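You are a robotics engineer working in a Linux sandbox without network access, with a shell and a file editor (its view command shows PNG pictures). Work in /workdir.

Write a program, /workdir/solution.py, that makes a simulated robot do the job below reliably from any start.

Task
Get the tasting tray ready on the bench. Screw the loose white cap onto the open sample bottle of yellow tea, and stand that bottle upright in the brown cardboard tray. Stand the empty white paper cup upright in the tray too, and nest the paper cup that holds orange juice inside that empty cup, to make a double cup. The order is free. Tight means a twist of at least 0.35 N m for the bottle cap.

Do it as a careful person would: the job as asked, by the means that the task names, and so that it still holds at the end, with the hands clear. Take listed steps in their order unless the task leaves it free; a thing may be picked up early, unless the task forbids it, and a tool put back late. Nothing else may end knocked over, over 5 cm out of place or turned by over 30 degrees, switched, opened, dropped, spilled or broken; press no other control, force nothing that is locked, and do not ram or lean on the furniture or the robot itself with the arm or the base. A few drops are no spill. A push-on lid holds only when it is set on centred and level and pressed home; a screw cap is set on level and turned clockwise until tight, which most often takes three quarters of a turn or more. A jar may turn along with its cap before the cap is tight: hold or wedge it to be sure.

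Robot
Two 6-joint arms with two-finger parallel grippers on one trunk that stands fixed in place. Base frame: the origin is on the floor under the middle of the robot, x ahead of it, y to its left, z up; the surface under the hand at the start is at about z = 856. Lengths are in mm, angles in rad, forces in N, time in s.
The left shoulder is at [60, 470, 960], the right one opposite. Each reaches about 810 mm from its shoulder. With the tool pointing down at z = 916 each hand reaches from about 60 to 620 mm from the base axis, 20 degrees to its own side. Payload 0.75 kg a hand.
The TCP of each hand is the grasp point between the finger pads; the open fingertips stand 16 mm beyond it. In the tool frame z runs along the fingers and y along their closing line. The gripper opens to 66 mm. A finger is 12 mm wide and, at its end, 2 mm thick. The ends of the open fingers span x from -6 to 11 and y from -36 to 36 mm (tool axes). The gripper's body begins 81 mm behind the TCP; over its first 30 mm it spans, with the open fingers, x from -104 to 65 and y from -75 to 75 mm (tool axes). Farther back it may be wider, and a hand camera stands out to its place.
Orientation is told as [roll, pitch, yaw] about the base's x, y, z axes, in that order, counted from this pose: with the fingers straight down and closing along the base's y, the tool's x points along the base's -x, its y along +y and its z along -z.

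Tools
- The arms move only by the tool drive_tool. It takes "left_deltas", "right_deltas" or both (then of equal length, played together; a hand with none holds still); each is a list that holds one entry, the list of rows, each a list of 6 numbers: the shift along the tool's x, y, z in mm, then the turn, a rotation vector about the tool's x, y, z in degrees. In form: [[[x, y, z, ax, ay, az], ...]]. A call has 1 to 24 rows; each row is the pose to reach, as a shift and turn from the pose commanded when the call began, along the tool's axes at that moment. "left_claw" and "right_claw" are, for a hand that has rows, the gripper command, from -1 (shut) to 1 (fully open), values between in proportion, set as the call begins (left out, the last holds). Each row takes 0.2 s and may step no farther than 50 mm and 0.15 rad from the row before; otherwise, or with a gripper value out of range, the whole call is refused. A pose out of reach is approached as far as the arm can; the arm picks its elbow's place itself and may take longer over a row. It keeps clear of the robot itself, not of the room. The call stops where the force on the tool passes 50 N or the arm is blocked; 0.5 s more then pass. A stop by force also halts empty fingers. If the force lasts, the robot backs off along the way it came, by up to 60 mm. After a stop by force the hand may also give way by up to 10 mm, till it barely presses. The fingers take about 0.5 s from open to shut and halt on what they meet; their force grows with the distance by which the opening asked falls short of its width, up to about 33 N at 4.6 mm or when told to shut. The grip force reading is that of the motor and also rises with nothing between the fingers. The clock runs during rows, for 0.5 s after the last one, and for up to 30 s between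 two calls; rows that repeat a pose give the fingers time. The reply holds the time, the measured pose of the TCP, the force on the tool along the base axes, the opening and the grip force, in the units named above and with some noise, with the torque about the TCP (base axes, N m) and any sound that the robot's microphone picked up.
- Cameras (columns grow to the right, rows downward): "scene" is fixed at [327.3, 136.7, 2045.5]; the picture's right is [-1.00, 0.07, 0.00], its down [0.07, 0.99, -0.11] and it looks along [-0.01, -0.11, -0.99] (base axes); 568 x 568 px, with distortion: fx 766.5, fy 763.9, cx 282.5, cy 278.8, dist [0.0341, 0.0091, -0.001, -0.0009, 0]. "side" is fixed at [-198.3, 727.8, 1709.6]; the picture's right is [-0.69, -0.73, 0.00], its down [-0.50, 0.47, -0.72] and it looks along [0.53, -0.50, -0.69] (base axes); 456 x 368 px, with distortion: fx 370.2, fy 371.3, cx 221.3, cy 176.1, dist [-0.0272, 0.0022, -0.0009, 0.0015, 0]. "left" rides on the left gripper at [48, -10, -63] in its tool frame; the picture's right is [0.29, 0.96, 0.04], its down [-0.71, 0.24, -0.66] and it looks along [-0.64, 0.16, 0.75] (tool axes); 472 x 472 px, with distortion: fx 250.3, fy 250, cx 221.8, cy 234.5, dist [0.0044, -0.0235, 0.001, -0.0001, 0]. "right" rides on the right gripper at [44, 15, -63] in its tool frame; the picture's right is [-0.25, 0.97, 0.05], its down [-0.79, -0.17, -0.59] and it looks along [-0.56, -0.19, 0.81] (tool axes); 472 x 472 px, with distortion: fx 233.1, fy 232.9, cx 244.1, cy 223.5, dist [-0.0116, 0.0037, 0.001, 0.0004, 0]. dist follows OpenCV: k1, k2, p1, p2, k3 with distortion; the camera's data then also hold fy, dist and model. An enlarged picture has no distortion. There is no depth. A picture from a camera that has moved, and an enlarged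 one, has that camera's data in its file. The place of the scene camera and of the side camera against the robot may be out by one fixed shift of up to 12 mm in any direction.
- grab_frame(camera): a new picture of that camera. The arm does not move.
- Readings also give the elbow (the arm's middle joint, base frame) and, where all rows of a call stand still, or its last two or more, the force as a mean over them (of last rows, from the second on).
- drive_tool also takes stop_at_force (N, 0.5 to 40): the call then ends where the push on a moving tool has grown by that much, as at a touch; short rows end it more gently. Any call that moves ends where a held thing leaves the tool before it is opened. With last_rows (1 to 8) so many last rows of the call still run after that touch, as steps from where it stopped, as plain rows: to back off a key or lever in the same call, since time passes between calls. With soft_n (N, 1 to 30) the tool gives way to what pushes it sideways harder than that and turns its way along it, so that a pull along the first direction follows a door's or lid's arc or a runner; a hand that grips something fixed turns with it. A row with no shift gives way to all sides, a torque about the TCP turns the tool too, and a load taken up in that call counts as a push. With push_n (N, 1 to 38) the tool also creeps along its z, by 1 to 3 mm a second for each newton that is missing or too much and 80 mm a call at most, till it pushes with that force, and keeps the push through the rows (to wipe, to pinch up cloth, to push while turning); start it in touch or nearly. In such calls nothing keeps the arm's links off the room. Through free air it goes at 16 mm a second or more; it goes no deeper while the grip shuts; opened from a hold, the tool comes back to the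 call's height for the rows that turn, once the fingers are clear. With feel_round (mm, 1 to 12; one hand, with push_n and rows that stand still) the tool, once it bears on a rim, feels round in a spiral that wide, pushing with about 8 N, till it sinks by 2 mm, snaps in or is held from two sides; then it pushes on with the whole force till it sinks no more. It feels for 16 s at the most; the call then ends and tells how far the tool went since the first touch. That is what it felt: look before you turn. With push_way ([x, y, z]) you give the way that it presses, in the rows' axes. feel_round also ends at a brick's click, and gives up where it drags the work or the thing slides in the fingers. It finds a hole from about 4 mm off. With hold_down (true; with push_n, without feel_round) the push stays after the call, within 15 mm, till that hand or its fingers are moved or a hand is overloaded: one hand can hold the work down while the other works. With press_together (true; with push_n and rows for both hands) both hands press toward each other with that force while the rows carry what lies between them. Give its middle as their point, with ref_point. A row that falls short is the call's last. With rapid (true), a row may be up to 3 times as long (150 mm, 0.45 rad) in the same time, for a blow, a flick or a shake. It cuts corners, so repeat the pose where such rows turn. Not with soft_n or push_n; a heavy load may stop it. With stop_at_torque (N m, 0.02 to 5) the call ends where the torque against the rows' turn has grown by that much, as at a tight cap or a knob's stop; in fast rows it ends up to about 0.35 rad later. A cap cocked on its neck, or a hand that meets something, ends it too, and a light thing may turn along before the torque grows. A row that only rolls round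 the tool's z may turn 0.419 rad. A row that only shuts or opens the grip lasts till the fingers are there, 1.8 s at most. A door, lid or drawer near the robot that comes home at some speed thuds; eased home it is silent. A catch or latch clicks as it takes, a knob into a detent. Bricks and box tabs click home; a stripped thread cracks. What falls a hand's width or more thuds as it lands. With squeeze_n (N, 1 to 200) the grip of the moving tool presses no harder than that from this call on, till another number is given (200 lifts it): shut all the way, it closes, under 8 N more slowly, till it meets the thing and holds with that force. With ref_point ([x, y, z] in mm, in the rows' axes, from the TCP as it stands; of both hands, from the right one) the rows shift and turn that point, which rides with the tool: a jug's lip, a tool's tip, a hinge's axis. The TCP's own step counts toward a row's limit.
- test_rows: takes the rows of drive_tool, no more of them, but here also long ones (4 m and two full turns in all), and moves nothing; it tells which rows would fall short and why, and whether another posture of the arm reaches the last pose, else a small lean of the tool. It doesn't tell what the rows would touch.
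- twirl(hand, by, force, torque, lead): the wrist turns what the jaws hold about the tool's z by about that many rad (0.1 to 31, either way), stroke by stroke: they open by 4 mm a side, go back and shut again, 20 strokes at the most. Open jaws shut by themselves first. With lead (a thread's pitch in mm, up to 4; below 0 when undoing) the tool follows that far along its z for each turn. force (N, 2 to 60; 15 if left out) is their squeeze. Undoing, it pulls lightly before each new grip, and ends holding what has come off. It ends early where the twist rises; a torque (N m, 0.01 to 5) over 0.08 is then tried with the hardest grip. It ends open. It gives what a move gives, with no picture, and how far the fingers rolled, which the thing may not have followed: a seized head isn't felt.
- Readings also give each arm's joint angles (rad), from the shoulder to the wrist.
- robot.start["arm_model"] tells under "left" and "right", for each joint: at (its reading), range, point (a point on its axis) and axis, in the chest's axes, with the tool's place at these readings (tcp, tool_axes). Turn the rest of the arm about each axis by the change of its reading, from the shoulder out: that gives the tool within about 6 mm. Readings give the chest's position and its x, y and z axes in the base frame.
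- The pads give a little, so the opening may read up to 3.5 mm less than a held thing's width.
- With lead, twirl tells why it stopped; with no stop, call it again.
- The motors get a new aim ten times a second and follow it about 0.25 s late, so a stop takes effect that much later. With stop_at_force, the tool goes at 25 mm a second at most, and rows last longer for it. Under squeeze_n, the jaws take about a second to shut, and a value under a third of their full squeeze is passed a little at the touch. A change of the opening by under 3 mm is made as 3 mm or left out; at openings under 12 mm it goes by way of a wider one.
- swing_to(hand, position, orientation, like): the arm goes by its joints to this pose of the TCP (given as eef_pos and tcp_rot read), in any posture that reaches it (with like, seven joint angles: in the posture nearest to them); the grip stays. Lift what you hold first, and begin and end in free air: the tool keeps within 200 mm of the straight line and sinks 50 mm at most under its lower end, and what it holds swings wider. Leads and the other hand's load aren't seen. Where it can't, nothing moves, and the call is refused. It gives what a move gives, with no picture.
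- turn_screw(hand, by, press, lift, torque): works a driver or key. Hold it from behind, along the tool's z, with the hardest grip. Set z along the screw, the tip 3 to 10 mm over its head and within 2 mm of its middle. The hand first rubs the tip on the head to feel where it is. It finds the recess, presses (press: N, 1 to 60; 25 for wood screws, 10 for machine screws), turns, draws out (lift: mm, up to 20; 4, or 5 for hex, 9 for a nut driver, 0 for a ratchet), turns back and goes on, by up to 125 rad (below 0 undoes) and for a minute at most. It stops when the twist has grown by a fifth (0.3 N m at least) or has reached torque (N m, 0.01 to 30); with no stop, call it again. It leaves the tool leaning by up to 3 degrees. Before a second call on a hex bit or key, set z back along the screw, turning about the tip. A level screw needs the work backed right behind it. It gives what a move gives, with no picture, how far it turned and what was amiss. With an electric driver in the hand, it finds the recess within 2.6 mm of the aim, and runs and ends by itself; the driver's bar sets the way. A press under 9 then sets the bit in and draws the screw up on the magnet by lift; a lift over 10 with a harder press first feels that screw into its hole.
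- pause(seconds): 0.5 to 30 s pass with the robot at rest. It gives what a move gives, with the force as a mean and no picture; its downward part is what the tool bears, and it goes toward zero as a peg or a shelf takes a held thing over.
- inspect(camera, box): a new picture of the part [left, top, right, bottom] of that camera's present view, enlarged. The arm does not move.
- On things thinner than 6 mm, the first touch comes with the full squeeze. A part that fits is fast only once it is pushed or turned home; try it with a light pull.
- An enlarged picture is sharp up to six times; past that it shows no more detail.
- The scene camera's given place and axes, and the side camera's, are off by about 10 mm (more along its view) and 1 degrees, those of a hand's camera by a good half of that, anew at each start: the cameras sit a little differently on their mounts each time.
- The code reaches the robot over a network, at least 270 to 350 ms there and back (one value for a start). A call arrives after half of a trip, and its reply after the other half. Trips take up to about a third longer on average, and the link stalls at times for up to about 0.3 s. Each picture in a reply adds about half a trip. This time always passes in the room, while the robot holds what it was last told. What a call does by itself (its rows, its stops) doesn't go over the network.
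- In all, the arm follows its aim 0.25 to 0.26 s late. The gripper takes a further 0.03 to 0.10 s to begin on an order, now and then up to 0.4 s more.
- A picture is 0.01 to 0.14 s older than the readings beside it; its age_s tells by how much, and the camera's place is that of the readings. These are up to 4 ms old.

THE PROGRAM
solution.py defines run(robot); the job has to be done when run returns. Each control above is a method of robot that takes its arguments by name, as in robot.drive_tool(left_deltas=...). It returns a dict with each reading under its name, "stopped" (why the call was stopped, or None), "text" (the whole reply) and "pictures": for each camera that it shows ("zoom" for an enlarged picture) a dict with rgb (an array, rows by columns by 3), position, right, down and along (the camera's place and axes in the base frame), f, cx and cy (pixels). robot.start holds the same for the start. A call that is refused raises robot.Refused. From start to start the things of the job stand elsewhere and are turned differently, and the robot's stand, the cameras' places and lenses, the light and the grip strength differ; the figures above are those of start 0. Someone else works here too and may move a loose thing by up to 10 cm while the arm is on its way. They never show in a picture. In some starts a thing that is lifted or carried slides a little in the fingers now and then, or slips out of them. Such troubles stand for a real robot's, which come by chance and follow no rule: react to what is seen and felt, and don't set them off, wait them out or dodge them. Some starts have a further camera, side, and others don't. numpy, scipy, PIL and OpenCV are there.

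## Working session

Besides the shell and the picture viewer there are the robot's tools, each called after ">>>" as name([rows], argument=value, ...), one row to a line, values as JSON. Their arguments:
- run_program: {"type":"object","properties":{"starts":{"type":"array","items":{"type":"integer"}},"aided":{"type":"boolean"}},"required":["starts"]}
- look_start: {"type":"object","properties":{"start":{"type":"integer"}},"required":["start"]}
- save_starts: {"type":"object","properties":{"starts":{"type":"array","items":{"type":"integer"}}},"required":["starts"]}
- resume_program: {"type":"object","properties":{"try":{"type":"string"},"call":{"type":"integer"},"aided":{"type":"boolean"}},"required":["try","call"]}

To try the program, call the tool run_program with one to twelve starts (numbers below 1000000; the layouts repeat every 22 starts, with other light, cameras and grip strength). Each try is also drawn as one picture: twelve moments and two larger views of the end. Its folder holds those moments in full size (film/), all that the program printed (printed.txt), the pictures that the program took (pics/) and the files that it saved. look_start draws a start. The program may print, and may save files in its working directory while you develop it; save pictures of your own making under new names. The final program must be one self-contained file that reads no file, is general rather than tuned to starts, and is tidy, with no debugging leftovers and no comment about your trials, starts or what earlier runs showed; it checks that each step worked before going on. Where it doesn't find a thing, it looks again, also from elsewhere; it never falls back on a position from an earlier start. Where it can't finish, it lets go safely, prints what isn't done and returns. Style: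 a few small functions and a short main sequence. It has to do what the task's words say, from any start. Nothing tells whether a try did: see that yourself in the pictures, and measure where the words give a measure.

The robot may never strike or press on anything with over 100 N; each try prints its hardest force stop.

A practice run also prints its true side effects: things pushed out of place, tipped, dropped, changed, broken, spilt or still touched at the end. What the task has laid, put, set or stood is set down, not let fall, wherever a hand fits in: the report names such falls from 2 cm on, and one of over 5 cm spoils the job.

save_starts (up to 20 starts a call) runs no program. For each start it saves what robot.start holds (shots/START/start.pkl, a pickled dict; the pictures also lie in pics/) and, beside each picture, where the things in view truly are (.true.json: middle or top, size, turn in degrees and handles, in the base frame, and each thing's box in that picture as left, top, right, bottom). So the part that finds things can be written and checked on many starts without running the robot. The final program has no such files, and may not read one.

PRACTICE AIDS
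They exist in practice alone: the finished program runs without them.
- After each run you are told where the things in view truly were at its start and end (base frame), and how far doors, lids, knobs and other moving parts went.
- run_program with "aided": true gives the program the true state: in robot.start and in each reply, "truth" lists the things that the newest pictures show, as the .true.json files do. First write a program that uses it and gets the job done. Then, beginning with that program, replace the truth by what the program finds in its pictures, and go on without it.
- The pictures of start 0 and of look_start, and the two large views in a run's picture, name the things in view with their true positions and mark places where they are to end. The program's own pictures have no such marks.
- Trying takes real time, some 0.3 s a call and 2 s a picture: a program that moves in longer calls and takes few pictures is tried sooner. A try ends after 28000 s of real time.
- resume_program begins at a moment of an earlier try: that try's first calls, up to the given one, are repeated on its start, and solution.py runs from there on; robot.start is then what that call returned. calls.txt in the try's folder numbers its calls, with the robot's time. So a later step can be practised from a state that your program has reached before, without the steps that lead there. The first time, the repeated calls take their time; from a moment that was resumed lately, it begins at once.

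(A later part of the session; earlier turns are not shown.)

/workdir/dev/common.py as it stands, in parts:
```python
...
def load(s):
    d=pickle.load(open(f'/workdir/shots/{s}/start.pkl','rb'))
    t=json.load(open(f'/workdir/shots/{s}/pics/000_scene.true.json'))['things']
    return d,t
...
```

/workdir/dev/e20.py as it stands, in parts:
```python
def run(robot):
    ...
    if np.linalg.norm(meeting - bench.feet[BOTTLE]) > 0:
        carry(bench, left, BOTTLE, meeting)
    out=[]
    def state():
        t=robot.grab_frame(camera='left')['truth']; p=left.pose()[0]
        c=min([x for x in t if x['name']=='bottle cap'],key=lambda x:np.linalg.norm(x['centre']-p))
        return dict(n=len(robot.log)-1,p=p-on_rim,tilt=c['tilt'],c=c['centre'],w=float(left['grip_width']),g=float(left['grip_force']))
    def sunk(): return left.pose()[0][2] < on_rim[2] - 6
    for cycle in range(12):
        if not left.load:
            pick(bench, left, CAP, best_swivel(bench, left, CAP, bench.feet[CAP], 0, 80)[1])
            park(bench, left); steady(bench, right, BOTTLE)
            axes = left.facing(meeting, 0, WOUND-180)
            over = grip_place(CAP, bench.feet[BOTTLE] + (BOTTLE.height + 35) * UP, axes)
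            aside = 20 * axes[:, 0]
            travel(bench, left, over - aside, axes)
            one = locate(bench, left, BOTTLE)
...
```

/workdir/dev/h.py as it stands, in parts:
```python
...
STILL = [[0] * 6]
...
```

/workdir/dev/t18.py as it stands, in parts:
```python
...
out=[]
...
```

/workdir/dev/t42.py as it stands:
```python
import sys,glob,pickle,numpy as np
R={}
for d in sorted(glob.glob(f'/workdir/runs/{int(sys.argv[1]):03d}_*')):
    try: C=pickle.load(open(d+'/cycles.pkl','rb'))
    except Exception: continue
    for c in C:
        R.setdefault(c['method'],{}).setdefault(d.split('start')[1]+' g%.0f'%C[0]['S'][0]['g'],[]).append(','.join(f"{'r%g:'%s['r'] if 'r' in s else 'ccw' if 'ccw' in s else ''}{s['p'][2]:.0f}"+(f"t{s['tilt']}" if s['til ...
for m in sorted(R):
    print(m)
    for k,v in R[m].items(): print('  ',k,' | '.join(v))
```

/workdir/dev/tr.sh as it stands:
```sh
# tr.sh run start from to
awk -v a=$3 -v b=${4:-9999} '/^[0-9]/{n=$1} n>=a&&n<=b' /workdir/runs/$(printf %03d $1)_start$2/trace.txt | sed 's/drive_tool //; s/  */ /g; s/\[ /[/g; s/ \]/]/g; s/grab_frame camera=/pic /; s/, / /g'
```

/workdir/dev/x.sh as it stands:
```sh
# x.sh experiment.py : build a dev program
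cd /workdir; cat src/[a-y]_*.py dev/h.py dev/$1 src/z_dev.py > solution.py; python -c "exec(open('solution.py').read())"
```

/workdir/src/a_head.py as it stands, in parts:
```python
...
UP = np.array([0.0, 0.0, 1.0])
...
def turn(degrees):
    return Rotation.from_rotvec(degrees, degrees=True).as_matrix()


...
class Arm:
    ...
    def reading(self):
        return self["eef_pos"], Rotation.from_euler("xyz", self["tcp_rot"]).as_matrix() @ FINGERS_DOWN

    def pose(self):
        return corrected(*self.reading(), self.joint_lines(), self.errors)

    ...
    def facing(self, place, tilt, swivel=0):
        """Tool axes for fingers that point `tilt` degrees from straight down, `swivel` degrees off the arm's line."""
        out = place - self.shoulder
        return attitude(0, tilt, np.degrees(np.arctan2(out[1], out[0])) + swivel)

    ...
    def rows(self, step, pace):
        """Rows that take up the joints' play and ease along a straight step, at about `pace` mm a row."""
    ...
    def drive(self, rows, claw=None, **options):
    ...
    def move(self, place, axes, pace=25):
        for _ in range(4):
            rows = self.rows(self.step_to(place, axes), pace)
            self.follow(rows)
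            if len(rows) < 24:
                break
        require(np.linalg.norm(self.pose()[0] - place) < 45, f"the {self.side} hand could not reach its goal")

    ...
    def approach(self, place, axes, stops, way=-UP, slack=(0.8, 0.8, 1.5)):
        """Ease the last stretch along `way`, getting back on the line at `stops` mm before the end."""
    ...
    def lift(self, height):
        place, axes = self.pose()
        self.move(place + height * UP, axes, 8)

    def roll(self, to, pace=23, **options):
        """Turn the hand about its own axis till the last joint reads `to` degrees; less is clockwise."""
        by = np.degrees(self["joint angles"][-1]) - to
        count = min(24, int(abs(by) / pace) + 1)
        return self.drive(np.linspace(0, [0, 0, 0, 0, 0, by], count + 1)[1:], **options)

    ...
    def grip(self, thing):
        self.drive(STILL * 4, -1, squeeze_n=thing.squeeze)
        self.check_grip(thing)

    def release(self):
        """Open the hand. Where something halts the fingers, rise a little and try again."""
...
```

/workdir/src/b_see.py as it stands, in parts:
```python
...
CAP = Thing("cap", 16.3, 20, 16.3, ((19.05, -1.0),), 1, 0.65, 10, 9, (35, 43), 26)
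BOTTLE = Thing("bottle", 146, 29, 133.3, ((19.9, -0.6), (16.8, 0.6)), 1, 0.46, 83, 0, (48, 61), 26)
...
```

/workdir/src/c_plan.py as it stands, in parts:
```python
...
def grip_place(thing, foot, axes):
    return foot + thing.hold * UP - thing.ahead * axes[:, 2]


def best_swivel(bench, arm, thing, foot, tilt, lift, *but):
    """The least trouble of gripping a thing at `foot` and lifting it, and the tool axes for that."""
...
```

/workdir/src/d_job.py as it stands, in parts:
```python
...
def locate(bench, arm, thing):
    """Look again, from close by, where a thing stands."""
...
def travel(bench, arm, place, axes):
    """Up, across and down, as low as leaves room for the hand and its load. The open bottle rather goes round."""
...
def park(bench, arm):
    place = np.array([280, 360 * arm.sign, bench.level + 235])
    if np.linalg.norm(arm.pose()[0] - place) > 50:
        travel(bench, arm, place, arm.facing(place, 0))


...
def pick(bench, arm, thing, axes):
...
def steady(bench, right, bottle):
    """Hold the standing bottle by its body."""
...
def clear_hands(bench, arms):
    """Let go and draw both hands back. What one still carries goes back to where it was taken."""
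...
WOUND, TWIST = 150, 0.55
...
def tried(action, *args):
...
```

>>> run_program(starts=[111,102,105,107,80,100], aided=true)

```text
start 111: the program crashed; ended at 251 s after 138 calls; force stops 0; side effects: tea sample is still touched; tea sample/cap is still touched; picture: runs/046_start111/film.png
truly, at the start (base frame, mm): tea sample bottle middle [485.0, 227.0, 929.0], turned 162.0 degrees; delivery tray top [451.0, 49.0, 860.0], turned 11.0 degrees; paper tasting cup middle [325.0, -157.0, 889.0], turned 125.0 degrees; paper tasting cup middle [446.0, -145.0, 889.0], turned 9.0 degrees; bottle cap middle [571.0, 688.0, 1048.0], turned -98.0 degrees; bottle cap middle [586.0, 789.0, 1053.0], turned -73.0 degrees; cardboard delivery tray middle [451.0, 49.0, 885.0], turned 11.0 degrees; orange juice bottle middle [571.0, 688.0, 954.0], turned -98.0 degrees; peach tea bottle middle [586.0, 789.0, 957.0], turned -73.0 degrees; bottle cap middle [615.0, 590.0, 1053.0], turned -88.0 degrees; delivery card middle [555.0, -50.0, 856.0], turned -75.0 degrees; oolong tea bottle middle [615.0, 590.0, 957.0], turned -88.0 degrees; bottle cap middle [327.0, 264.0, 864.0], turned -38.0 degrees; spares drawer middle [382.0, -224.0, 729.0], slid to 0.0 (shut 0.0, open 330.0); tag drawer middle [348.0, 561.0, 729.0], slid to 0.0 (shut 0.0, open 330.0); kitchen scale tare button middle [654.0, -115.0, 874.0], slid to -0.0 (shut 0.0, open 2.0)
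truly, at the end (base frame, mm): tea sample bottle middle [308.0, 149.0, 929.0], turned 138.0 degrees; delivery tray top [451.0, 49.0, 860.0], turned 11.0 degrees; paper tasting cup middle [325.0, -157.0, 889.0], turned 125.0 degrees; paper tasting cup middle [446.0, -145.0, 889.0], turned 9.0 degrees; bottle cap middle [311.0, 150.0, 1011.0], turned -81.0 degrees; cardboard delivery tray middle [451.0, 49.0, 885.0], turned 11.0 degrees; stationery drawer middle [365.0, 168.0, 729.0], slid to 0.0 (shut 0.0, open 330.0); delivery card middle [555.0, -50.0, 856.0], turned -75.0 degrees; spares drawer middle [382.0, -224.0, 729.0], slid to 0.0 (shut 0.0, open 330.0); kitchen scale tare button middle [654.0, -115.0, 874.0], slid to -0.0 (shut 0.0, open 2.0)
truly, parts that move: spares drawer slides from 0 (shut) to 330 (open) mm: 0 at the start, 0 to 0 on the way, 0 at the end; tag drawer slides from 0 (shut) to 330 (open) mm: 0 at the start, 0 to 0 on the way, 0 at the end; kitchen scale tare button slides from 0 (shut) to 2 (open) mm: -0 at the start, -0 to -0 on the way, -0 at the end; stationery drawer slides from 0 (shut) to 330 (open) mm: 0 at the start, 0 to 0 on the way, 0 at the end; print button slides from 0 (shut) to 3 (open) mm: -0 at the start, -0 to -0 on the way, -0 at the end; power button slides from 0 (shut) to 3 (open) mm: -0 at the start, -0 to -0 on the way, -0 at the end
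Traceback (most recent call last):
  File "solution.py", line 143, in call
    reply = getattr(self.robot, tool)(**args)
  File "solution.py", line 1016, in f
    rep = getattr(s._r, n)(**kw); s.log.append((n, kw, dict(rep)))
Refused: row 2 steps farther than a row can; nothing moved

The above exception was the direct cause of the following exception:

Traceback (most recent call last):
  File "solution.py", line 1051, in run
    try: _run(_P)
         ~~~~^^^^
  File "solution.py", line 999, in run
    left.drive(rows,push_n=3)
    ~~~~~~~~~~^^^^^^^^^^^^^^^
  File "solution.py", line 181, in drive
    reply = self.call("drive_tool", **options)
  File "solution.py", line 145, in call
    raise Unfinished(f"the {self.side} arm refused a move ({refusal})") from refusal
<run_path>.Unfinished: the left arm refused a move (row 2 steps farther than a row can; nothing moved)

start 102: the program crashed; ended at 622 s after 325 calls; force stops 0; side effects: tea sample is still touched; tea sample/cap is still touched; picture: runs/046_start102/film.png
truly, at the start (base frame, mm): tea sample bottle middle [419.0, 33.0, 938.0], turned -65.0 degrees; delivery tray top [429.0, -100.0, 869.0], turned -12.0 degrees; paper tasting cup middle [348.0, -302.0, 898.0], turned -49.0 degrees; paper tasting cup middle [464.0, -321.0, 898.0], turned -125.0 degrees; bottle cap middle [315.0, 37.0, 873.0], turned -108.0 degrees; cardboard delivery tray middle [429.0, -100.0, 894.0], turned -12.0 degrees; stationery drawer middle [377.0, 12.0, 738.0], slid to 0.0 (shut 0.0, open 330.0); delivery card middle [600.0, -229.0, 865.0], turned -99.0 degrees
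truly, at the end (base frame, mm): tea sample bottle middle [368.0, 132.0, 938.0], turned -55.0 degrees; delivery tray top [429.0, -100.0, 869.0], turned -12.0 degrees; paper tasting cup middle [348.0, -302.0, 898.0], turned -49.0 degrees; paper tasting cup middle [464.0, -321.0, 898.0], turned -125.0 degrees; bottle cap middle [373.0, 129.0, 1020.0], turned -128.0 degrees; stationery drawer middle [377.0, 12.0, 738.0], slid to 0.0 (shut 0.0, open 330.0); cardboard delivery tray middle [429.0, -100.0, 894.0], turned -12.0 degrees; tag drawer middle [382.0, 405.0, 738.0], slid to 0.0 (shut 0.0, open 330.0); bottle cap middle [650.0, 418.0, 1062.0], turned -91.0 degrees; oolong tea bottle middle [650.0, 418.0, 966.0], turned -91.0 degrees; bottle cap middle [780.0, 234.0, 1006.0], turned 40.0 degrees; green tea bottle middle [780.0, 234.0, 938.0], turned 40.0 degrees; delivery card middle [600.0, -229.0, 865.0], turned -99.0 degrees; bottle cap middle [812.0, 81.0, 1006.0], turned -65.0 degrees
truly, parts that move: stationery drawer slides from 0 (shut) to 330 (open) mm: 0 at the start, 0 to 0 on the way, 0 at the end; spares drawer slides from 0 (shut) to 330 (open) mm: 0 at the start, 0 to 0 on the way, 0 at the end; tag drawer slides from 0 (shut) to 330 (open) mm: 0 at the start, 0 to 0 on the way, 0 at the end; power button slides from 0 (shut) to 3 (open) mm: -0 at the start, -0 to -0 on the way, -0 at the end
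Traceback (most recent call last):
  File "solution.py", line 143, in call
    reply = getattr(self.robot, tool)(**args)
  File "solution.py", line 1016, in f
    rep = getattr(s._r, n)(**kw); s.log.append((n, kw, dict(rep)))
Refused: row 2 steps farther than a row can; nothing moved

The above exception was the direct cause of the following exception:

Traceback (most recent call last):
  File "solution.py", line 1051, in run
    try: _run(_P)
         ~~~~^^^^
  File "solution.py", line 999, in run
    left.drive(rows,push_n=3)
    ~~~~~~~~~~^^^^^^^^^^^^^^^
  File "solution.py", line 181, in drive
    reply = self.call("drive_tool", **options)
  File "solution.py", line 145, in call
    raise Unfinished(f"the {self.side} arm refused a move ({refusal})") from refusal
<run_path>.Unfinished: the left arm refused a move (row 2 steps farther than a row can; nothing moved)

start 105: the program crashed; ended at 264 s after 140 calls; force stops 0; side effects: tea sample is still touched; tea sample/cap is still touched; picture: runs/046_start105/film.png
truly, at the start (base frame, mm): tea sample bottle middle [433.0, 310.0, 941.0], turned -131.0 degrees; delivery tray top [461.0, 19.0, 872.0], turned -13.0 degrees; paper tasting cup middle [373.0, -110.0, 901.0], turned -35.0 degrees; paper tasting cup middle [421.0, -179.0, 901.0], turned -118.0 degrees; bottle cap middle [334.0, 266.0, 876.0], turned -48.0 degrees; cardboard delivery tray middle [461.0, 19.0, 897.0], turned -13.0 degrees; sponge middle [530.0, -403.0, 884.0]; stationery drawer middle [407.0, 158.0, 741.0], slid to 0.0 (shut 0.0, open 330.0)
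truly, at the end (base frame, mm): tea sample bottle middle [331.0, 156.0, 941.0], turned -158.0 degrees; delivery tray top [461.0, 19.0, 872.0], turned -13.0 degrees; paper tasting cup middle [373.0, -110.0, 901.0], turned -35.0 degrees; paper tasting cup middle [421.0, -179.0, 901.0], turned -118.0 degrees; bottle cap middle [335.0, 155.0, 1023.0], turned -88.0 degrees; cardboard delivery tray middle [461.0, 19.0, 897.0], turned -13.0 degrees; stationery drawer middle [407.0, 158.0, 741.0], slid to 0.0 (shut 0.0, open 330.0); delivery card middle [571.0, -162.0, 868.0], turned -78.0 degrees
truly, parts that move: stationery drawer slides from 0 (shut) to 330 (open) mm: 0 at the start, 0 to 0 on the way, 0 at the end; spares drawer slides from 0 (shut) to 330 (open) mm: 0 at the start, 0 to 0 on the way, 0 at the end; tag drawer slides from 0 (shut) to 330 (open) mm: 0 at the start, 0 to 0 on the way, 0 at the end; print button slides from 0 (shut) to 3 (open) mm: -0 at the start, -0 to -0 on the way, -0 at the end; sticker roll lid turns from 0 (shut) to 105 (open) degrees: -0 at the start, -0 to -0 on the way, -0 at the end; power button slides from 0 (shut) to 3 (open) mm: -0 at the start, -0 to -0 on the way, -0 at the end; kitchen scale tare button slides from 0 (shut) to 2 (open) mm: -0 at the start, -0 to -0 on the way, -0 at the end
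Traceback (most recent call last):
  File "solution.py", line 143, in call
    reply = getattr(self.robot, tool)(**args)
  File "solution.py", line 1016, in f
    rep = getattr(s._r, n)(**kw); s.log.append((n, kw, dict(rep)))
Refused: row 2 steps farther than a row can; nothing moved

The above exception was the direct cause of the following exception:

Traceback (most recent call last):
  File "solution.py", line 1051, in run
    try: _run(_P)
         ~~~~^^^^
  File "solution.py", line 999, in run
    left.drive(rows,push_n=3)
    ~~~~~~~~~~^^^^^^^^^^^^^^^
  File "solution.py", line 181, in drive
    reply = self.call("drive_tool", **options)
  File "solution.py", line 145, in call
    raise Unfinished(f"the {self.side} arm refused a move ({refusal})") from refusal
<run_path>.Unfinished: the left arm refused a move (row 2 steps farther than a row can; nothing moved)

start 107: the program ran to its end; ended at 940 s after 549 calls; force stops 0; side effects: none; picture: runs/046_start107/film.png
truly, at the start (base frame, mm): tea sample bottle middle [498.0, 171.0, 942.0], turned -78.0 degrees; delivery tray top [448.0, -122.0, 873.0], turned -13.0 degrees; paper tasting cup middle [416.0, -241.0, 902.0], turned -99.0 degrees; paper tasting cup middle [327.0, -366.0, 902.0], turned 50.0 degrees; cardboard delivery tray middle [448.0, -122.0, 898.0], turned -13.0 degrees; bottle cap middle [720.0, 589.0, 1066.0], turned -81.0 degrees; bottle cap middle [690.0, 492.0, 1061.0], turned -106.0 degrees; peach tea bottle middle [720.0, 589.0, 970.0], turned -81.0 degrees; orange juice bottle middle [690.0, 492.0, 967.0], turned -106.0 degrees; bottle cap middle [414.0, 34.0, 877.0], turned -82.0 degrees; bottle cap middle [719.0, 388.0, 1066.0], turned -96.0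 degrees
truly, at the end (base frame, mm): tea sample bottle middle [393.0, 185.0, 942.0], turned -87.0 degrees; delivery tray top [448.0, -122.0, 873.0], turned -13.0 degrees; paper tasting cup middle [416.0, -241.0, 902.0], turned -99.0 degrees; paper tasting cup middle [327.0, -366.0, 902.0], turned 50.0 degrees; bottle cap middle [462.0, 307.0, 877.0], turned -48.0 degrees; cardboard delivery tray middle [448.0, -122.0, 898.0], turned -13.0 degrees; spares drawer middle [371.0, -383.0, 742.0], slid to 0.0 (shut 0.0, open 330.0); sponge middle [564.0, -518.0, 885.0]; tag drawer middle [451.0, 399.0, 742.0], slid to 0.0 (shut 0.0, open 330.0); delivery card middle [605.0, -301.0, 869.0], turned -77.0 degrees; bottle cap middle [690.0, 492.0, 1061.0], turned -106.0 degrees; bottle cap middle [719.0, 388.0, 1066.0], turned -96.0 degrees
truly, parts that move: spares drawer slides from 0 (shut) to 330 (open) mm: 0 at the start, 0 to 0 on the way, 0 at the end; tag drawer slides from 0 (shut) to 330 (open) mm: 0 at the start, 0 to 0 on the way, 0 at the end; kitchen scale tare button slides from 0 (shut) to 2 (open) mm: -0 at the start, -0 to -0 on the way, -0 at the end; stationery drawer slides from 0 (shut) to 330 (open) mm: 0 at the start, 0 to 0 on the way, 0 at the end

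start 80: the program crashed; ended at 372 s after 203 calls; force stops 0; side effects: tea sample is still touched; tea sample/cap is still touched; picture: runs/046_start80/film.png
truly, at the start (base frame, mm): tea sample bottle middle [419.0, 33.0, 938.0], turned -65.0 degrees; delivery tray top [429.0, -100.0, 869.0], turned -12.0 degrees; paper tasting cup middle [348.0, -303.0, 898.0], turned -49.0 degrees; paper tasting cup middle [464.0, -321.0, 898.0], turned -125.0 degrees; bottle cap middle [612.0, 519.0, 1057.0], turned -101.0 degrees; cardboard delivery tray middle [429.0, -100.0, 894.0], turned -12.0 degrees; bottle cap middle [651.0, 418.0, 1062.0], turned -91.0 degrees; bottle cap middle [633.0, 618.0, 1062.0], turned -76.0 degrees; orange juice bottle middle [612.0, 519.0, 963.0], turned -101.0 degrees; delivery card middle [600.0, -230.0, 865.0], turned -99.0 degrees; oolong tea bottle middle [651.0, 418.0, 966.0], turned -91.0 degrees; spares drawer middle [372.0, -382.0, 738.0], slid to 0.0 (shut 0.0, open 330.0); peach tea bottle middle [633.0, 618.0, 966.0], turned -76.0 degrees; tag drawer middle [382.0, 405.0, 738.0], slid to 0.0 (shut 0.0, open 330.0); bottle cap middle [315.0, 37.0, 873.0], turned -108.0 degrees
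truly, at the end (base frame, mm): tea sample bottle middle [376.0, 146.0, 938.0], turned -44.0 degrees; delivery tray top [429.0, -100.0, 869.0], turned -12.0 degrees; paper tasting cup middle [348.0, -303.0, 898.0], turned -49.0 degrees; paper tasting cup middle [464.0, -321.0, 898.0], turned -125.0 degrees; bottle cap middle [376.0, 143.0, 1019.0], turned -127.0 degrees; stationery drawer middle [377.0, 12.0, 738.0], slid to 0.0 (shut 0.0, open 330.0); cardboard delivery tray middle [429.0, -100.0, 894.0], turned -12.0 degrees; tag drawer middle [382.0, 405.0, 738.0], slid to 0.0 (shut 0.0, open 330.0); oolong tea bottle middle [651.0, 418.0, 966.0], turned -91.0 degrees; bottle cap middle [651.0, 418.0, 1062.0], turned -91.0 degrees; bottle cap middle [780.0, 234.0, 1006.0], turned 40.0 degrees; green tea bottle middle [780.0, 234.0, 938.0], turned 40.0 degrees; bottle cap middle [812.0, 81.0, 1006.0], turned -65.0 degrees; orange juice bottle middle [612.0, 519.0, 963.0], turned -101.0 degrees; green tea bottle middle [812.0, 81.0, 938.0], turned -65.0 degrees; bottle cap middle [612.0, 519.0, 1057.0], turned -101.0 degrees
truly, parts that move: spares drawer slides from 0 (shut) to 330 (open) mm: 0 at the start, 0 to 0 on the way, 0 at the end; tag drawer slides from 0 (shut) to 330 (open) mm: 0 at the start, 0 to 0 on the way, 0 at the end; kitchen scale tare button slides from 0 (shut) to 2 (open) mm: -0 at the start, -0 to -0 on the way, -0 at the end; power button slides from 0 (shut) to 3 (open) mm: -0 at the start, -0 to -0 on the way, -0 at the end; stationery drawer slides from 0 (shut) to 330 (open) mm: 0 at the start, 0 to 0 on the way, 0 at the end
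Traceback (most recent call last):
  File "solution.py", line 143, in call
    reply = getattr(self.robot, tool)(**args)
  File "solution.py", line 1016, in f
    rep = getattr(s._r, n)(**kw); s.log.append((n, kw, dict(rep)))
Refused: row 2 steps farther than a row can; nothing moved

The above exception was the direct cause of the following exception:

Traceback (most recent call last):
  File "solution.py", line 1051, in run
    try: _run(_P)
         ~~~~^^^^
  File "solution.py", line 999, in run
    left.drive(rows,push_n=3)
    ~~~~~~~~~~^^^^^^^^^^^^^^^
  File "solution.py", line 181, in drive
    reply = self.call("drive_tool", **options)
  File "solution.py", line 145, in call
    raise Unfinished(f"the {self.side} arm refused a move ({refusal})") from refusal
<run_path>.Unfinished: the left arm refused a move (row 2 steps farther than a row can; nothing moved)

start 100: the program crashed; ended at 236 s after 130 calls; force stops 0; side effects: tea sample is still touched; tea sample/cap is still touched; picture: runs/046_start100/film.png
truly, at the start (base frame, mm): tea sample bottle middle [404.0, 323.0, 941.0], turned 142.0 degrees; delivery tray top [422.0, 20.0, 872.0], turned 11.0 degrees; paper tasting cup middle [320.0, -220.0, 901.0], turned -152.0 degrees; paper tasting cup middle [474.0, -208.0, 901.0], turned -82.0 degrees; bottle cap middle [347.0, 212.0, 876.0], turned -72.0 degrees; cardboard delivery tray middle [422.0, 20.0, 896.0], turned 11.0 degrees; stationery drawer middle [343.0, 160.0, 741.0], slid to 0.0 (shut 0.0, open 330.0); delivery card middle [559.0, -100.0, 867.0], turned -102.0 degrees; spares drawer middle [336.0, -234.0, 741.0], slid to 0.0 (shut 0.0, open 330.0); sponge middle [478.0, -378.0, 884.0]
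truly, at the end (base frame, mm): tea sample bottle middle [287.0, 121.0, 941.0], turned 109.0 degrees; delivery tray top [422.0, 20.0, 872.0], turned 11.0 degrees; paper tasting cup middle [320.0, -220.0, 901.0], turned -152.0 degrees; paper tasting cup middle [474.0, -208.0, 901.0], turned -82.0 degrees; bottle cap middle [283.0, 121.0, 1022.0], turned -87.0 degrees; cardboard delivery tray middle [422.0, 20.0, 896.0], turned 11.0 degrees; stationery drawer middle [343.0, 160.0, 741.0], slid to 0.0 (shut 0.0, open 330.0); delivery card middle [559.0, -100.0, 867.0], turned -102.0 degrees; spares drawer middle [336.0, -234.0, 741.0], slid to 0.0 (shut 0.0, open 330.0)
truly, parts that move: stationery drawer slides from 0 (shut) to 330 (open) mm: 0 at the start, 0 to 0 on the way, 0 at the end; spares drawer slides from 0 (shut) to 330 (open) mm: 0 at the start, 0 to 0 on the way, 0 at the end; print button slides from 0 (shut) to 3 (open) mm: -0 at the start, -0 to -0 on the way, -0 at the end; sticker roll lid turns from 0 (shut) to 105 (open) degrees: -0 at the start, -0 to -0 on the way, -0 at the end; kitchen scale tare button slides from 0 (shut) to 2 (open) mm: -0 at the start, -0 to -0 on the way, -0 at the end; power button slides from 0 (shut) to 3 (open) mm: -0 at the start, -0 to -0 on the way, -0 at the end; tag drawer slides from 0 (shut) to 330 (open) mm: 0 at the start, 0 to 0 on the way, 0 at the end
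Traceback (most recent call last):
  File "solution.py", line 143, in call
    reply = getattr(self.robot, tool)(**args)
  File "solution.py", line 1016, in f
    rep = getattr(s._r, n)(**kw); s.log.append((n, kw, dict(rep)))
Refused: row 2 steps farther than a row can; nothing moved

The above exception was the direct cause of the following exception:

Traceback (most recent call last):
  File "solution.py", line 1051, in run
    try: _run(_P)
         ~~~~^^^^
  File "solution.py", line 999, in run
    left.drive(rows,push_n=3)
    ~~~~~~~~~~^^^^^^^^^^^^^^^
  File "solution.py", line 181, in drive
    reply = self.call("drive_tool", **options)
  File "solution.py", line 145, in call
    raise Unfinished(f"the {self.side} arm refused a move ({refusal})") from refusal
<run_path>.Unfinished: the left arm refused a move (row 2 steps farther than a row can; nothing moved)
```

```bash
cd /workdir; python dev/t42.py 46
```

```text
A
   100 g30 1,r4:-10
   102 g32 -3,r4:-10t17,ccw-12t7 | -0,r7:-8t21,ccw-13
   105 g33 -1,r4:-12
   107 g32 -1,r4:-11 | -1,r4:-11 | -11 | -0,r4:-10t5,ccw-10t5
   111 g33 -0,r4:-10
   80 g31 -1,r4:-8t22,ccw-9t14
B
   100 g30 -8
   102 g32 -1,r7.5:-3 | -0,r4.5:-10
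   105 g33 -2,r7.5:-2
   107 g32 -1,r7.5:-11 | -1,r4.5:-11 | -10 | -1,r7.5:-1t3
   111 g33 0,r7.5:0
   80 g31 -5,r3:-12
C
   102 g32 -11
   107 g32 -1,r3:-7 | -1,r3:-11 | -11 | -11
```

```bash
cd /workdir; cat > dev/t43.py <<'EOF'
import sys,glob,pickle,numpy as np
np.set_printoptions(suppress=True,precision=1,linewidth=200)
for d in sorted(glob.glob(f'/workdir/runs/{int(sys.argv[1]):03d}_*')):
    C=pickle.load(open(d+'/cycles.pkl','rb')); L=pickle.load(open(d+'/log.pkl','rb'))
    def rp(n):
        while 'right_eef_pos' not in L[n][2]: n-=1
        return np.array(L[n][2]['right_eef_pos'])
    print(d[-8:])
    for c in C:
        r0=rp(c['S'][0]['n'])
        print(' ',c['method'],c['off'][:2],' '.join(f"{s['p']}t{s['tilt']}R{(rp(s['n'])-r0)}" for s in c['S']).replace('[ ','[').replace('  ',' ').replace('R[0. 0. 0.]',''))
EOF
python dev/t43.py 46
```

```text
start100
  A [ 2.1 -1.1] [2.1 -2.5 0.6]t0 [2.3 -2.7 0.5]t0R[0.1 0. -0.1] [ 0.3  0.8 -10. ]t0R[-0.1 0.4 -0.3]
  B [0.8 1. ] [1.1 0.7 -0.1]t1 [0.4 0.1 -7.6]t0R[0.5 -0.8 -2.5]
start102
  A [0.9 2. ] [1.1 2.5 2. ]t0 [1.  3. -3.2]t2R[-0.1 0.  0. ] [-1.1 2.3 -9.5]t17R[0.2 0.4 -0.8] [-1.7  2.9 -11.9]t7R[0.1 1.3 0.1]
  B [2.4 0.6] [4.4 0.9 -0.6]t0 [4.3 0.8 -0.5]t0R[0.3 -0.1 0.1] [1.3 1.3 -3.3]t1R[-0.9 0.7 0.2]
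  C [-1.4  0.8] [-1.3 1.3 -2. ]t0 [-1.2  1. -10.6]t1R[-0.1 0.1 -0.2]
  A [-1.4 -1.8] [2.1 -3.6 -0.5]t0 [1.7 -3.1 -0.4]t0R[0.2 0. 0. ] [7.8 -6.3 -8.3]t21R[6.6 -3.3 0. ] [ 7.9 -6.5 -12.6]t0R[8.3 -3.9 -0.1]
  B [-1.2 -0.2] [0.7 -2.6 -0.1]t1 [0.8 -2.4 -0.4]t1R[0.1 0. -0.1] [0.6 -0.4 -9.9]t1R[-0.1 0.1 -0.1]
start105
  A [1.7 0.1] [3.1 -1.9 -1.4]t0 [3.3 -2.4 -1.4]t0 [-2.3  0.1 -12.3]t1R[-1.6 1.2 -0.7]
  B [ 1.2 -0.6] [0.9 0.2 1.7]t0 [0.9 0.4 -1.8]t1R[-0.3 -0.2 -2. ] [-1.1 3.3 -1.8]t1R[-0.4 -0.2 -2. ]
start107
  A [ 1.6 -1.5] [2.3 -2.6 -1. ]t0 [2.5 -2.8 -1.1]t0R[0.1 -0.1 0. ] [-1.3  1.3 -11.3]t0R[-0.9 1.  0.3]
  B [-1.8  0.5] [-0.2 -0.7 -0.7]t1 [-0.4 -1.5 -0.7]t1R[0.4 -0.2 -0.3] [-1.7  0.2 -11.3]t1R[0.3 -0.1 0.1]
  C [ 0.3 -1.7] [1.8 -2.4 -1.3]t0 [1.9 -2.4 -1.3]t0R[0.2 -0.1 -0.1] [0.8 -0.7 -6.7]t1R[1.4 -0.7 0. ]
  A [0.8 1.7] [1.4 0.7 -1.1]t0 [1.7 0.2 -1.1]t0R[0.1 -0.3 -0.3] [-4.1  0.7 -11.3]t1R[-2.9 1.5 -0.3]
  B [ 2.  -0.4] [2.6 -0.1 -1.2]t0 [2.1 0.3 -1.4]t0R[0. 0.1 0. ] [ 0.5  0.4 -11.4]t0R[0.1 0.4 0. ]
  C [-1.5 -1.2] [-0.9 -0.4 -1.1]t1 [-1.1 0. -0.7]t1 [-2.1  3. -11.2]t1R[-0.7 0.3 0.2]
  A [1.8 0.1] [1.6 -1.1 -0.9]t1 [ 1.9 -2.1 -10.6]t2R[ 0.  -1.1 -10. ]
  B [-2.   1.4] [-2.4 0.2 -0.4]t2 [-3.2  0. -10.2]t2R[-0.3 -0.6 -9.9]
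  C [-0.1  1.2] [0.4 0.2 -5.8]t0 [ 0.3  0.3 -11. ]t0R[0.2 0. -0.1]
  A [0.8 1.5] [1.4 1.5 -0.8]t1 [1.  1.8 -0.3]t2R[-0.1 0. -0.1] [4.9 0.9 -9.6]t5R[6.1 -3.2 0.1] [6. -0.3 -9.8]t5R[7.8 -4.1 -0.2]
  B [-2.1  0.8] [-0.2 0.3 1.6]t1 [-0.8 1.8 -0.8]t2 [-3.9 4.9 -0.8]t3R[-0.1 0.5 0.1]
  C [0.5 1.5] [1.7 0.2 -5.6]t0 [ 1.3 -0.8 -11. ]t0R[0.7 -0.4 0. ]
start111
  A [-2.3  0.2] [-1.8 0.6 0. ]t1 [-1.7 0.4 -0.4]t1R[0.1 -0.1 0. ] [-1.2 -1.3 -10.4]t1R[0. 0.2 0. ]
  B [ 2.3 -0.4] [2.3 -0.8 3.3]t2 [2.2 -0.8 0.4]t1R[0.1 -0.2 -2.9] [-0.2 1.  0.1]t1R[-1.8 0.8 -2.8]
_start80
  A [-1.8 -1.6] [-0.5 -1.9 -0.9]t1 [-0.6 -2.1 -1.2]t1R[0. 0.1 0. ] [2.8 -2.2 -7.6]t22R[2.4 -0.5 0.2] [3.7 -1.2 -9.4]t14R[2.9 -0.7 0.2]
  B [1.  0.5] [2. -0.3 -1.3]t0 [0.9 0.3 -4.8]t0R[0.4 0. -0.1] [ 1.7 -0.2 -11.8]t0R[2.1 -0.7 -0.4]
```

```bash
cd /workdir; python - <<'EOF'
s=open('dev/e20.py').read()
i=s.index("    for cycle in range(12):")
s=s[:i]+'''    for cycle in range(18):
        axes = left.facing(meeting, 0, WOUND-180)
        over = grip_place(CAP, bench.feet[BOTTLE] + (BOTTLE.height + 35) * UP, axes)
        aside = 20 * axes[:, 0]
        if not left.load:
            pick(bench, left, CAP, best_swivel(bench, left, CAP, bench.feet[CAP], 0, 80)[1])
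            park(bench, left); steady(bench, right, BOTTLE)
            travel(bench, left, over - aside, axes)
            left.drive(STILL*3,-1,squeeze_n=200)
        else:
            right.release(); right.grip(BOTTLE); left.move(over-aside,axes,10)
        one = locate(bench, left, BOTTLE)
        left.roll(WOUND, 13); left.move(over + aside, turn(180*UP)@axes, 10)
        bench.feet[BOTTLE] = (one + locate(bench, left, BOTTLE)) / 2
        left.roll(WOUND-180, 13)
        on_rim = grip_place(CAP, bench.feet[BOTTLE] + BOTTLE.height * UP, axes)
        method='BCD'[cycle%3]
        off=turn(rng.uniform(0,360)*UP)@[rng.uniform(1,2),0,0]
        left.approach(on_rim+off + 3 * UP, axes, (24, 7), slack=(0.7, 0.7, 2.5))
        S=[state()]
        for k,r in enumerate((0,3,4,5,3.5,6,4.5)):
            t=np.arange(1,25)/24; rows=np.zeros((24,6))
            z=r*np.sin(np.pi*t)**.5*np.exp(1j*(2.6*np.pi*t+2*k)); z[-1]=0
            rows[:,:2]=np.c_[z.real,z.imag]+((on_rim+off-left.pose()[0])@left.reading()[1])[:2]
            if method!='B' and k: rows[:,5]=t*170*(-1 if left['joint angles'][-1]<1 else 1)
            left.drive(rows if k else STILL*8,push_n=5 if method=='D' else 3)
            if left.pose()[0][2] < on_rim[2] - 4: break
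        S.append(dict(state(),r=k))
        if left.pose()[0][2] > on_rim[2] - 9:
            left.drive(STILL*8,push_n=6); S.append(state())
        if S[-1]['tilt']>4 or left['joint angles'][-1]<1:
            left.roll(WOUND,10,push_n=4,stop_at_torque=0.4)
            if S[-1]['tilt']>2 or S[-1]['p'][2]>-9: S.append(dict(state(),ccw=1))
        out.append(dict(method=method,off=off,S=S,axes=axes)); pickle.dump(out,open('cycles.pkl','wb'))
        left.lift(on_rim[2]+35-left.pose()[0][2]); left.roll(WOUND-180,13)
        if state()['tilt']>3 or cycle%5==4: clear_hands(bench,arms)
_r=run
def run(robot): tried(_r,robot)
'''
open('dev/e20.py','w').write(s)
EOF
sh dev/x.sh e20.py
```

```text
(no output)
```

>>> run_program(starts=[111,102,105,80], aided=true)

```text
start 111: the program ran to its end; ended at 200 s after 112 calls; force stops 0; side effects: tea sample is still touched; tea sample/cap is still touched; picture: runs/047_start111/film.png
truly, at the start (base frame, mm): tea sample bottle middle [485.0, 227.0, 929.0], turned 162.0 degrees; delivery tray top [451.0, 49.0, 860.0], turned 11.0 degrees; paper tasting cup middle [325.0, -157.0, 889.0], turned 125.0 degrees; paper tasting cup middle [446.0, -145.0, 889.0], turned 9.0 degrees; bottle cap middle [571.0, 688.0, 1048.0], turned -98.0 degrees; bottle cap middle [586.0, 789.0, 1053.0], turned -73.0 degrees; cardboard delivery tray middle [451.0, 49.0, 885.0], turned 11.0 degrees; orange juice bottle middle [571.0, 688.0, 954.0], turned -98.0 degrees; peach tea bottle middle [586.0, 789.0, 957.0], turned -73.0 degrees; bottle cap middle [615.0, 590.0, 1053.0], turned -88.0 degrees; delivery card middle [555.0, -50.0, 856.0], turned -75.0 degrees; oolong tea bottle middle [615.0, 590.0, 957.0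], turned -88.0 degrees; bottle cap middle [327.0, 264.0, 864.0], turned -38.0 degrees; spares drawer middle [382.0, -224.0, 729.0], slid to 0.0 (shut 0.0, open 330.0); tag drawer middle [348.0, 561.0, 729.0], slid to 0.0 (shut 0.0, open 330.0); kitchen scale tare button middle [654.0, -115.0, 874.0], slid to -0.0 (shut 0.0, open 2.0)
truly, at the end (base frame, mm): tea sample bottle middle [317.0, 141.0, 972.0], turned 145.0 degrees; delivery tray top [451.0, 49.0, 860.0], turned 11.0 degrees; paper tasting cup middle [325.0, -157.0, 889.0], turned 125.0 degrees; paper tasting cup middle [446.0, -145.0, 889.0], turned 9.0 degrees; bottle cap middle [317.0, 137.0, 1043.0], turned -81.0 degrees; cardboard delivery tray middle [451.0, 49.0, 885.0], turned 11.0 degrees; stationery drawer middle [365.0, 168.0, 729.0], slid to 0.0 (shut 0.0, open 330.0); delivery card middle [555.0, -50.0, 856.0], turned -75.0 degrees; kitchen scale tare button middle [654.0, -115.0, 874.0], slid to -0.0 (shut 0.0, open 2.0); spares drawer middle [382.0, -224.0, 729.0], slid to 0.0 (shut 0.0, open 330.0)
truly, parts that move: spares drawer slides from 0 (shut) to 330 (open) mm: 0 at the start, 0 to 0 on the way, 0 at the end; tag drawer slides from 0 (shut) to 330 (open) mm: 0 at the start, 0 to 0 on the way, 0 at the end; kitchen scale tare button slides from 0 (shut) to 2 (open) mm: -0 at the start, -0 to -0 on the way, -0 at the end; stationery drawer slides from 0 (shut) to 330 (open) mm: 0 at the start, 0 to 0 on the way, 0 at the end; print button slides from 0 (shut) to 3 (open) mm: -0 at the start, -0 to -0 on the way, -0 at the end; power button slides from 0 (shut) to 3 (open) mm: -0 at the start, -0 to -0 on the way, -0 at the end
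setback: the bottle is not where it was expected

start 102: the program ran to its end; ended at 219 s after 124 calls; force stops 0; side effects: tea sample is still touched; tea sample/cap is still touched; picture: runs/047_start102/film.png
truly, at the start (base frame, mm): tea sample bottle middle [419.0, 33.0, 938.0], turned -65.0 degrees; delivery tray top [429.0, -100.0, 869.0], turned -12.0 degrees; paper tasting cup middle [348.0, -302.0, 898.0], turned -49.0 degrees; paper tasting cup middle [464.0, -321.0, 898.0], turned -125.0 degrees; bottle cap middle [315.0, 37.0, 873.0], turned -108.0 degrees; cardboard delivery tray middle [429.0, -100.0, 894.0], turned -12.0 degrees; stationery drawer middle [377.0, 12.0, 738.0], slid to 0.0 (shut 0.0, open 330.0); delivery card middle [600.0, -229.0, 865.0], turned -99.0 degrees
truly, at the end (base frame, mm): tea sample bottle middle [365.0, 123.0, 988.0], turned -44.0 degrees; delivery tray top [429.0, -100.0, 869.0], turned -12.0 degrees; paper tasting cup middle [348.0, -302.0, 898.0], turned -49.0 degrees; paper tasting cup middle [464.0, -321.0, 898.0], turned -125.0 degrees; bottle cap middle [365.0, 120.0, 1059.0], turned -130.0 degrees; cardboard delivery tray middle [429.0, -100.0, 894.0], turned -12.0 degrees; stationery drawer middle [377.0, 12.0, 738.0], slid to 0.0 (shut 0.0, open 330.0); tag drawer middle [382.0, 405.0, 738.0], slid to 0.0 (shut 0.0, open 330.0); oolong tea bottle middle [650.0, 418.0, 966.0], turned -91.0 degrees; bottle cap middle [650.0, 418.0, 1062.0], turned -91.0 degrees; bottle cap middle [780.0, 234.0, 1006.0], turned 40.0 degrees; green tea bottle middle [780.0, 234.0, 938.0], turned 40.0 degrees; delivery card middle [600.0, -229.0, 865.0], turned -99.0 degrees; bottle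 cap middle [812.0, 81.0, 1006.0], turned -65.0 degrees; green tea bottle middle [812.0, 81.0, 938.0], turned -65.0 degrees
truly, parts that move: stationery drawer slides from 0 (shut) to 330 (open) mm: 0 at the start, 0 to 0 on the way, 0 at the end; spares drawer slides from 0 (shut) to 330 (open) mm: 0 at the start, 0 to 0 on the way, 0 at the end; tag drawer slides from 0 (shut) to 330 (open) mm: 0 at the start, 0 to 0 on the way, 0 at the end; power button slides from 0 (shut) to 3 (open) mm: -0 at the start, -0 to -0 on the way, -0 at the end
setback: the bottle is not where it was expected

start 105: the program ran to its end; ended at 202 s after 116 calls; force stops 0; side effects: tea sample is still touched; tea sample/cap is still touched; picture: runs/047_start105/film.png
truly, at the start (base frame, mm): tea sample bottle middle [433.0, 310.0, 941.0], turned -131.0 degrees; delivery tray top [461.0, 19.0, 872.0], turned -13.0 degrees; paper tasting cup middle [373.0, -110.0, 901.0], turned -35.0 degrees; paper tasting cup middle [421.0, -179.0, 901.0], turned -118.0 degrees; bottle cap middle [334.0, 266.0, 876.0], turned -48.0 degrees; cardboard delivery tray middle [461.0, 19.0, 897.0], turned -13.0 degrees; sponge middle [530.0, -403.0, 884.0]; stationery drawer middle [407.0, 158.0, 741.0], slid to 0.0 (shut 0.0, open 330.0)
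truly, at the end (base frame, mm): tea sample bottle middle [342.0, 148.0, 987.0], turned -148.0 degrees; delivery tray top [461.0, 19.0, 872.0], turned -13.0 degrees; paper tasting cup middle [373.0, -110.0, 901.0], turned -35.0 degrees; paper tasting cup middle [421.0, -179.0, 901.0], turned -118.0 degrees; bottle cap middle [342.0, 143.0, 1058.0], turned -95.0 degrees; cardboard delivery tray middle [461.0, 19.0, 897.0], turned -13.0 degrees; stationery drawer middle [407.0, 158.0, 741.0], slid to 0.0 (shut 0.0, open 330.0); delivery card middle [571.0, -162.0, 868.0], turned -78.0 degrees
truly, parts that move: stationery drawer slides from 0 (shut) to 330 (open) mm: 0 at the start, 0 to 0 on the way, 0 at the end; spares drawer slides from 0 (shut) to 330 (open) mm: 0 at the start, 0 to 0 on the way, 0 at the end; tag drawer slides from 0 (shut) to 330 (open) mm: 0 at the start, 0 to 0 on the way, 0 at the end; print button slides from 0 (shut) to 3 (open) mm: -0 at the start, -0 to -0 on the way, -0 at the end; power button slides from 0 (shut) to 3 (open) mm: -0 at the start, -0 to -0 on the way, -0 at the end; kitchen scale tare button slides from 0 (shut) to 2 (open) mm: -0 at the start, -0 to -0 on the way, -0 at the end; sticker roll lid turns from 0 (shut) to 105 (open) degrees: -0 at the start, -0 to -0 on the way, -0 at the end
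setback: the bottle is not where it was expected

start 80: the program ran to its end; ended at 204 s after 114 calls; force stops 0; side effects: tea sample is still touched; tea sample/cap is still touched; picture: runs/047_start80/film.png
truly, at the start (base frame, mm): tea sample bottle middle [419.0, 33.0, 938.0], turned -65.0 degrees; delivery tray top [429.0, -100.0, 869.0], turned -12.0 degrees; paper tasting cup middle [348.0, -303.0, 898.0], turned -49.0 degrees; paper tasting cup middle [464.0, -321.0, 898.0], turned -125.0 degrees; bottle cap middle [612.0, 519.0, 1057.0], turned -101.0 degrees; cardboard delivery tray middle [429.0, -100.0, 894.0], turned -12.0 degrees; bottle cap middle [651.0, 418.0, 1062.0], turned -91.0 degrees; bottle cap middle [633.0, 618.0, 1062.0], turned -76.0 degrees; orange juice bottle middle [612.0, 519.0, 963.0], turned -101.0 degrees; delivery card middle [600.0, -230.0, 865.0], turned -99.0 degrees; oolong tea bottle middle [651.0, 418.0, 966.0], turned -91.0 degrees; spares drawer middle [372.0, -382.0, 738.0], slid to 0.0 (shut 0.0, open 330.0); peach tea bottle middle [633.0, 618.0, 966.0], turned -76.0 degrees; tag drawer middle [382.0, 405.0, 738.0], slid to 0.0 (shut 0.0, open 330.0); bottle cap middle [315.0, 37.0, 873.0], turned -108.0 degrees
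truly, at the end (base frame, mm): tea sample bottle middle [378.0, 138.0, 985.0], turned -37.0 degrees; delivery tray top [429.0, -100.0, 869.0], turned -12.0 degrees; paper tasting cup middle [348.0, -303.0, 898.0], turned -49.0 degrees; paper tasting cup middle [464.0, -321.0, 898.0], turned -125.0 degrees; bottle cap middle [378.0, 135.0, 1056.0], turned -131.0 degrees; cardboard delivery tray middle [429.0, -100.0, 894.0], turned -12.0 degrees; stationery drawer middle [377.0, 12.0, 738.0], slid to 0.0 (shut 0.0, open 330.0); tag drawer middle [382.0, 405.0, 738.0], slid to 0.0 (shut 0.0, open 330.0); oolong tea bottle middle [651.0, 418.0, 966.0], turned -91.0 degrees; bottle cap middle [651.0, 418.0, 1062.0], turned -91.0 degrees; bottle cap middle [780.0, 234.0, 1006.0], turned 40.0 degrees; green tea bottle middle [780.0, 234.0, 938.0], turned 40.0 degrees; bottle cap middle [812.0, 81.0, 1006.0], turned -65.0 degrees; green tea bottle middle [812.0, 81.0, 938.0], turned -65.0 degrees; orange juice bottle middle [612.0, 519.0, 963.0], turned -101.0 degrees; delivery card middle [600.0, -230.0, 865.0], turned -99.0 degrees
truly, parts that move: spares drawer slides from 0 (shut) to 330 (open) mm: 0 at the start, 0 to 0 on the way, 0 at the end; tag drawer slides from 0 (shut) to 330 (open) mm: 0 at the start, 0 to 0 on the way, 0 at the end; kitchen scale tare button slides from 0 (shut) to 2 (open) mm: -0 at the start, -0 to -0 on the way, -0 at the end; power button slides from 0 (shut) to 3 (open) mm: -0 at the start, -0 to -0 on the way, -0 at the end; stationery drawer slides from 0 (shut) to 330 (open) mm: 0 at the start, 0 to 0 on the way, 0 at the end
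setback: the bottle is not where it was expected
```

```bash
cd /workdir; python dev/t42.py 47
```

```text
B
   102 g32 r1:-11
   105 g33 r0:-9
   111 g32 r0:-6,-10
   80 g30 r2:-12
```

```bash
cd /workdir; sh dev/tr.sh 47 105 100 116 | cut -c1-220
```

```text
100 pic left
 T cap [331 176 1064] yaw 91.0 tilt 1 foot 1055.0
 # find bottle [338.7 152.1 998.8] vote 0.61 views 1
 # moved [-1.6 2.1 0.]
101 181.8 left 14x[0. 0. 0. 0. 0. 179.8] -> [336.7 179.5 1074.3] F[2.5 -2.9 -3.1] Tz-0.03 w38.5 g32.6
102 183.7 left 5x[-28.9 0.6 26.4 0.8 1.9 1.5] -> [340.9 157.2 1055.7] F[-10.3 13.9 -7.3] Tz-0.01 w38.5 g32.3
 # move err [-0.3 -0.9 -4.1] q [-0.1 1.7 -0.5]
 # nudge err [-0.3 -0.9 0.] q [-0.1 1.7 -0.5]
103 185.1 left 3x[7. -1. -0.3 -0.9 -1.7 -0.8] -> [342.3 158.6 1047.1] F[12.6 -15.1 5.7] Tz0.0 w38.5 g32.6
 # move err [1. 0.5 4.3] q [-0.1 1.6 -0.5]
 # nudge err [1. 0.5 0.] q [-0.1 1.6 -0.5]
104 186.8 left 4x[-5.3 -1.8 28.1 1.4 2.1 0.4] -> [342.3 156.0 1034.0] F[5.1 -5.2 12.3] Tz0.04 w38.5 g33.0
 # move err [1. -2. -1.7] q [-0.1 1.6 -0.5]
105 188.1 left 2x[2.2 1.3 -5.2 0.2 0.3 0.] -> [341.0 157.8 1033.8] F[-8.4 9.2 -5.7] Tz0.01 w38.5 g32.9
 # nudge err [-0.3 -0.2 -2.] q [-0.1 1.6 -0.5]
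106 pic left
 T cap [335 156 1023] yaw -90.0 tilt 0 foot 1014.0
107 191.0 push_n=3 left 8x[0. 0. 0. 0. 0. 0.] -> [341.3 157.9 1023.6] F[1.5 -4.7 6.9] Tz0.08 w38.5 g32.5
108 pic left
 T bottle [335 156 941] yaw -156.0 tilt 0 foot 868.0
 T cap [335 156 1012] yaw -89.0 tilt 0 foot 1004.0
109 192.9 push_n=4 stop_at_torque=0.4 left 18x[0. 0. 0. 0. 0. -179.1] -> [339.4 156.2 1023.2] F[1.2 -3.1 -0.3] Tz-0.01 w38.5 g32.5 !! stopped in row 3 (left hand): the torque grew by the amount asked; the commanded pose 
110 195.0 left 6x[5.3 1.6 -60.3 -0.7 -1.9 0.1] -> [338.4 158.2 1065.2] F[-12.4 13.8 -31.8] Tz0.05 w38.5 g32.1
 # move err [-0.8 1.9 -2.6] q [-0.1 1.7 -0.4]
111 196.0 left 1x[0. 0. 0. 0. 0. 7.3] -> [338.4 158.3 1065.7] F[-7.0 7.1 -23.1] Tz0.08 w38.5 g32.4
112 pic left
 T bottle [333 155 984] yaw -148.0 tilt 0 foot 910.0
 T cap [333 155 1055] yaw -96.0 tilt 0 foot 1046.0
113 197.8 right 1x[0. 0. 0. 0. 0. 0.] right_claw=1.0 -> [362.8 143.2 978.3] F[0.1 2.1 3.4] Tz-0.01 w66.1 g0.0
114 200.0 squeeze_n=26 right 4x[0. 0. 0. 0. 0. 0.] right_claw=-1.0 -> [363.9 142.0 977.8] F[-2.5 -2.0 6.1] Tz-0.1 w49.3 g25.5
115 201.4 left 2x[-22.6 1.7 13.3 0.3 1.3 -1.1] -> [347.4 145.6 1068.7] F[-15.1 22.0 -15.1] Tz-0.02 w38.5 g32.2
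 # move err [3.7 6.1 0.6] q [-0.1 1.7 -0.5]
116 pic left
 T bottle [342 148 987] yaw -148.0 tilt 4 foot 911.0
 T cap [342 143 1058] yaw -95.0 tilt 4 foot 1048.0
 # find bottle [340.8 154.7 998.8] vote 0.17 views 1
 # TROUBLE the bottle is not where it was expected
```

```bash
cd /workdir; python - <<'EOF'
s=open('dev/e20.py').read()
i=s.index("        if S[-1]['tilt']>4 or left['joint angles'][-1]<1:")
s=s[:i]+'''        out.append(dict(method=method,off=off,S=S,axes=axes)); pickle.dump(out,open('cycles.pkl','wb'))
        base=right.pose()[0][2]
        for _ in range(12):
            if left['joint angles'][-1]>2.7:
                for q in (4,): left.drive(STILL*2,-1,squeeze_n=q)
                left.release(); left.roll(-100); left.move(on_rim-11*UP,left.pose()[1],4); left.drive(STILL*4,-1,squeeze_n=200)
            left.drive(np.linspace(0,[0,0,-8 if right.pose()[0][2]<base+2 else 0,0,0,-20],5)[1:])
            if left.pose()[0][2]-right.pose()[0][2]>on_rim[2]-base+2: break
        left.lift(25); left.roll(WOUND-180,13)
        clear_hands(bench,arms)
_r=run
def run(robot): tried(_r,robot)
'''
s=s.replace("left.drive(rows if k else STILL*8,push_n=5 if method=='D' else 3)","left.drive(rows if k else STILL*8,push_n=5 if method=='D' else 3,**({'stop_at_torque':0.25} if rows[-1,5] else {}))").replace('range(18)','range(15)')
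open('dev/e20.py','w').write(s)
EOF
sh dev/x.sh e20.py
```

```text
(no output)
```

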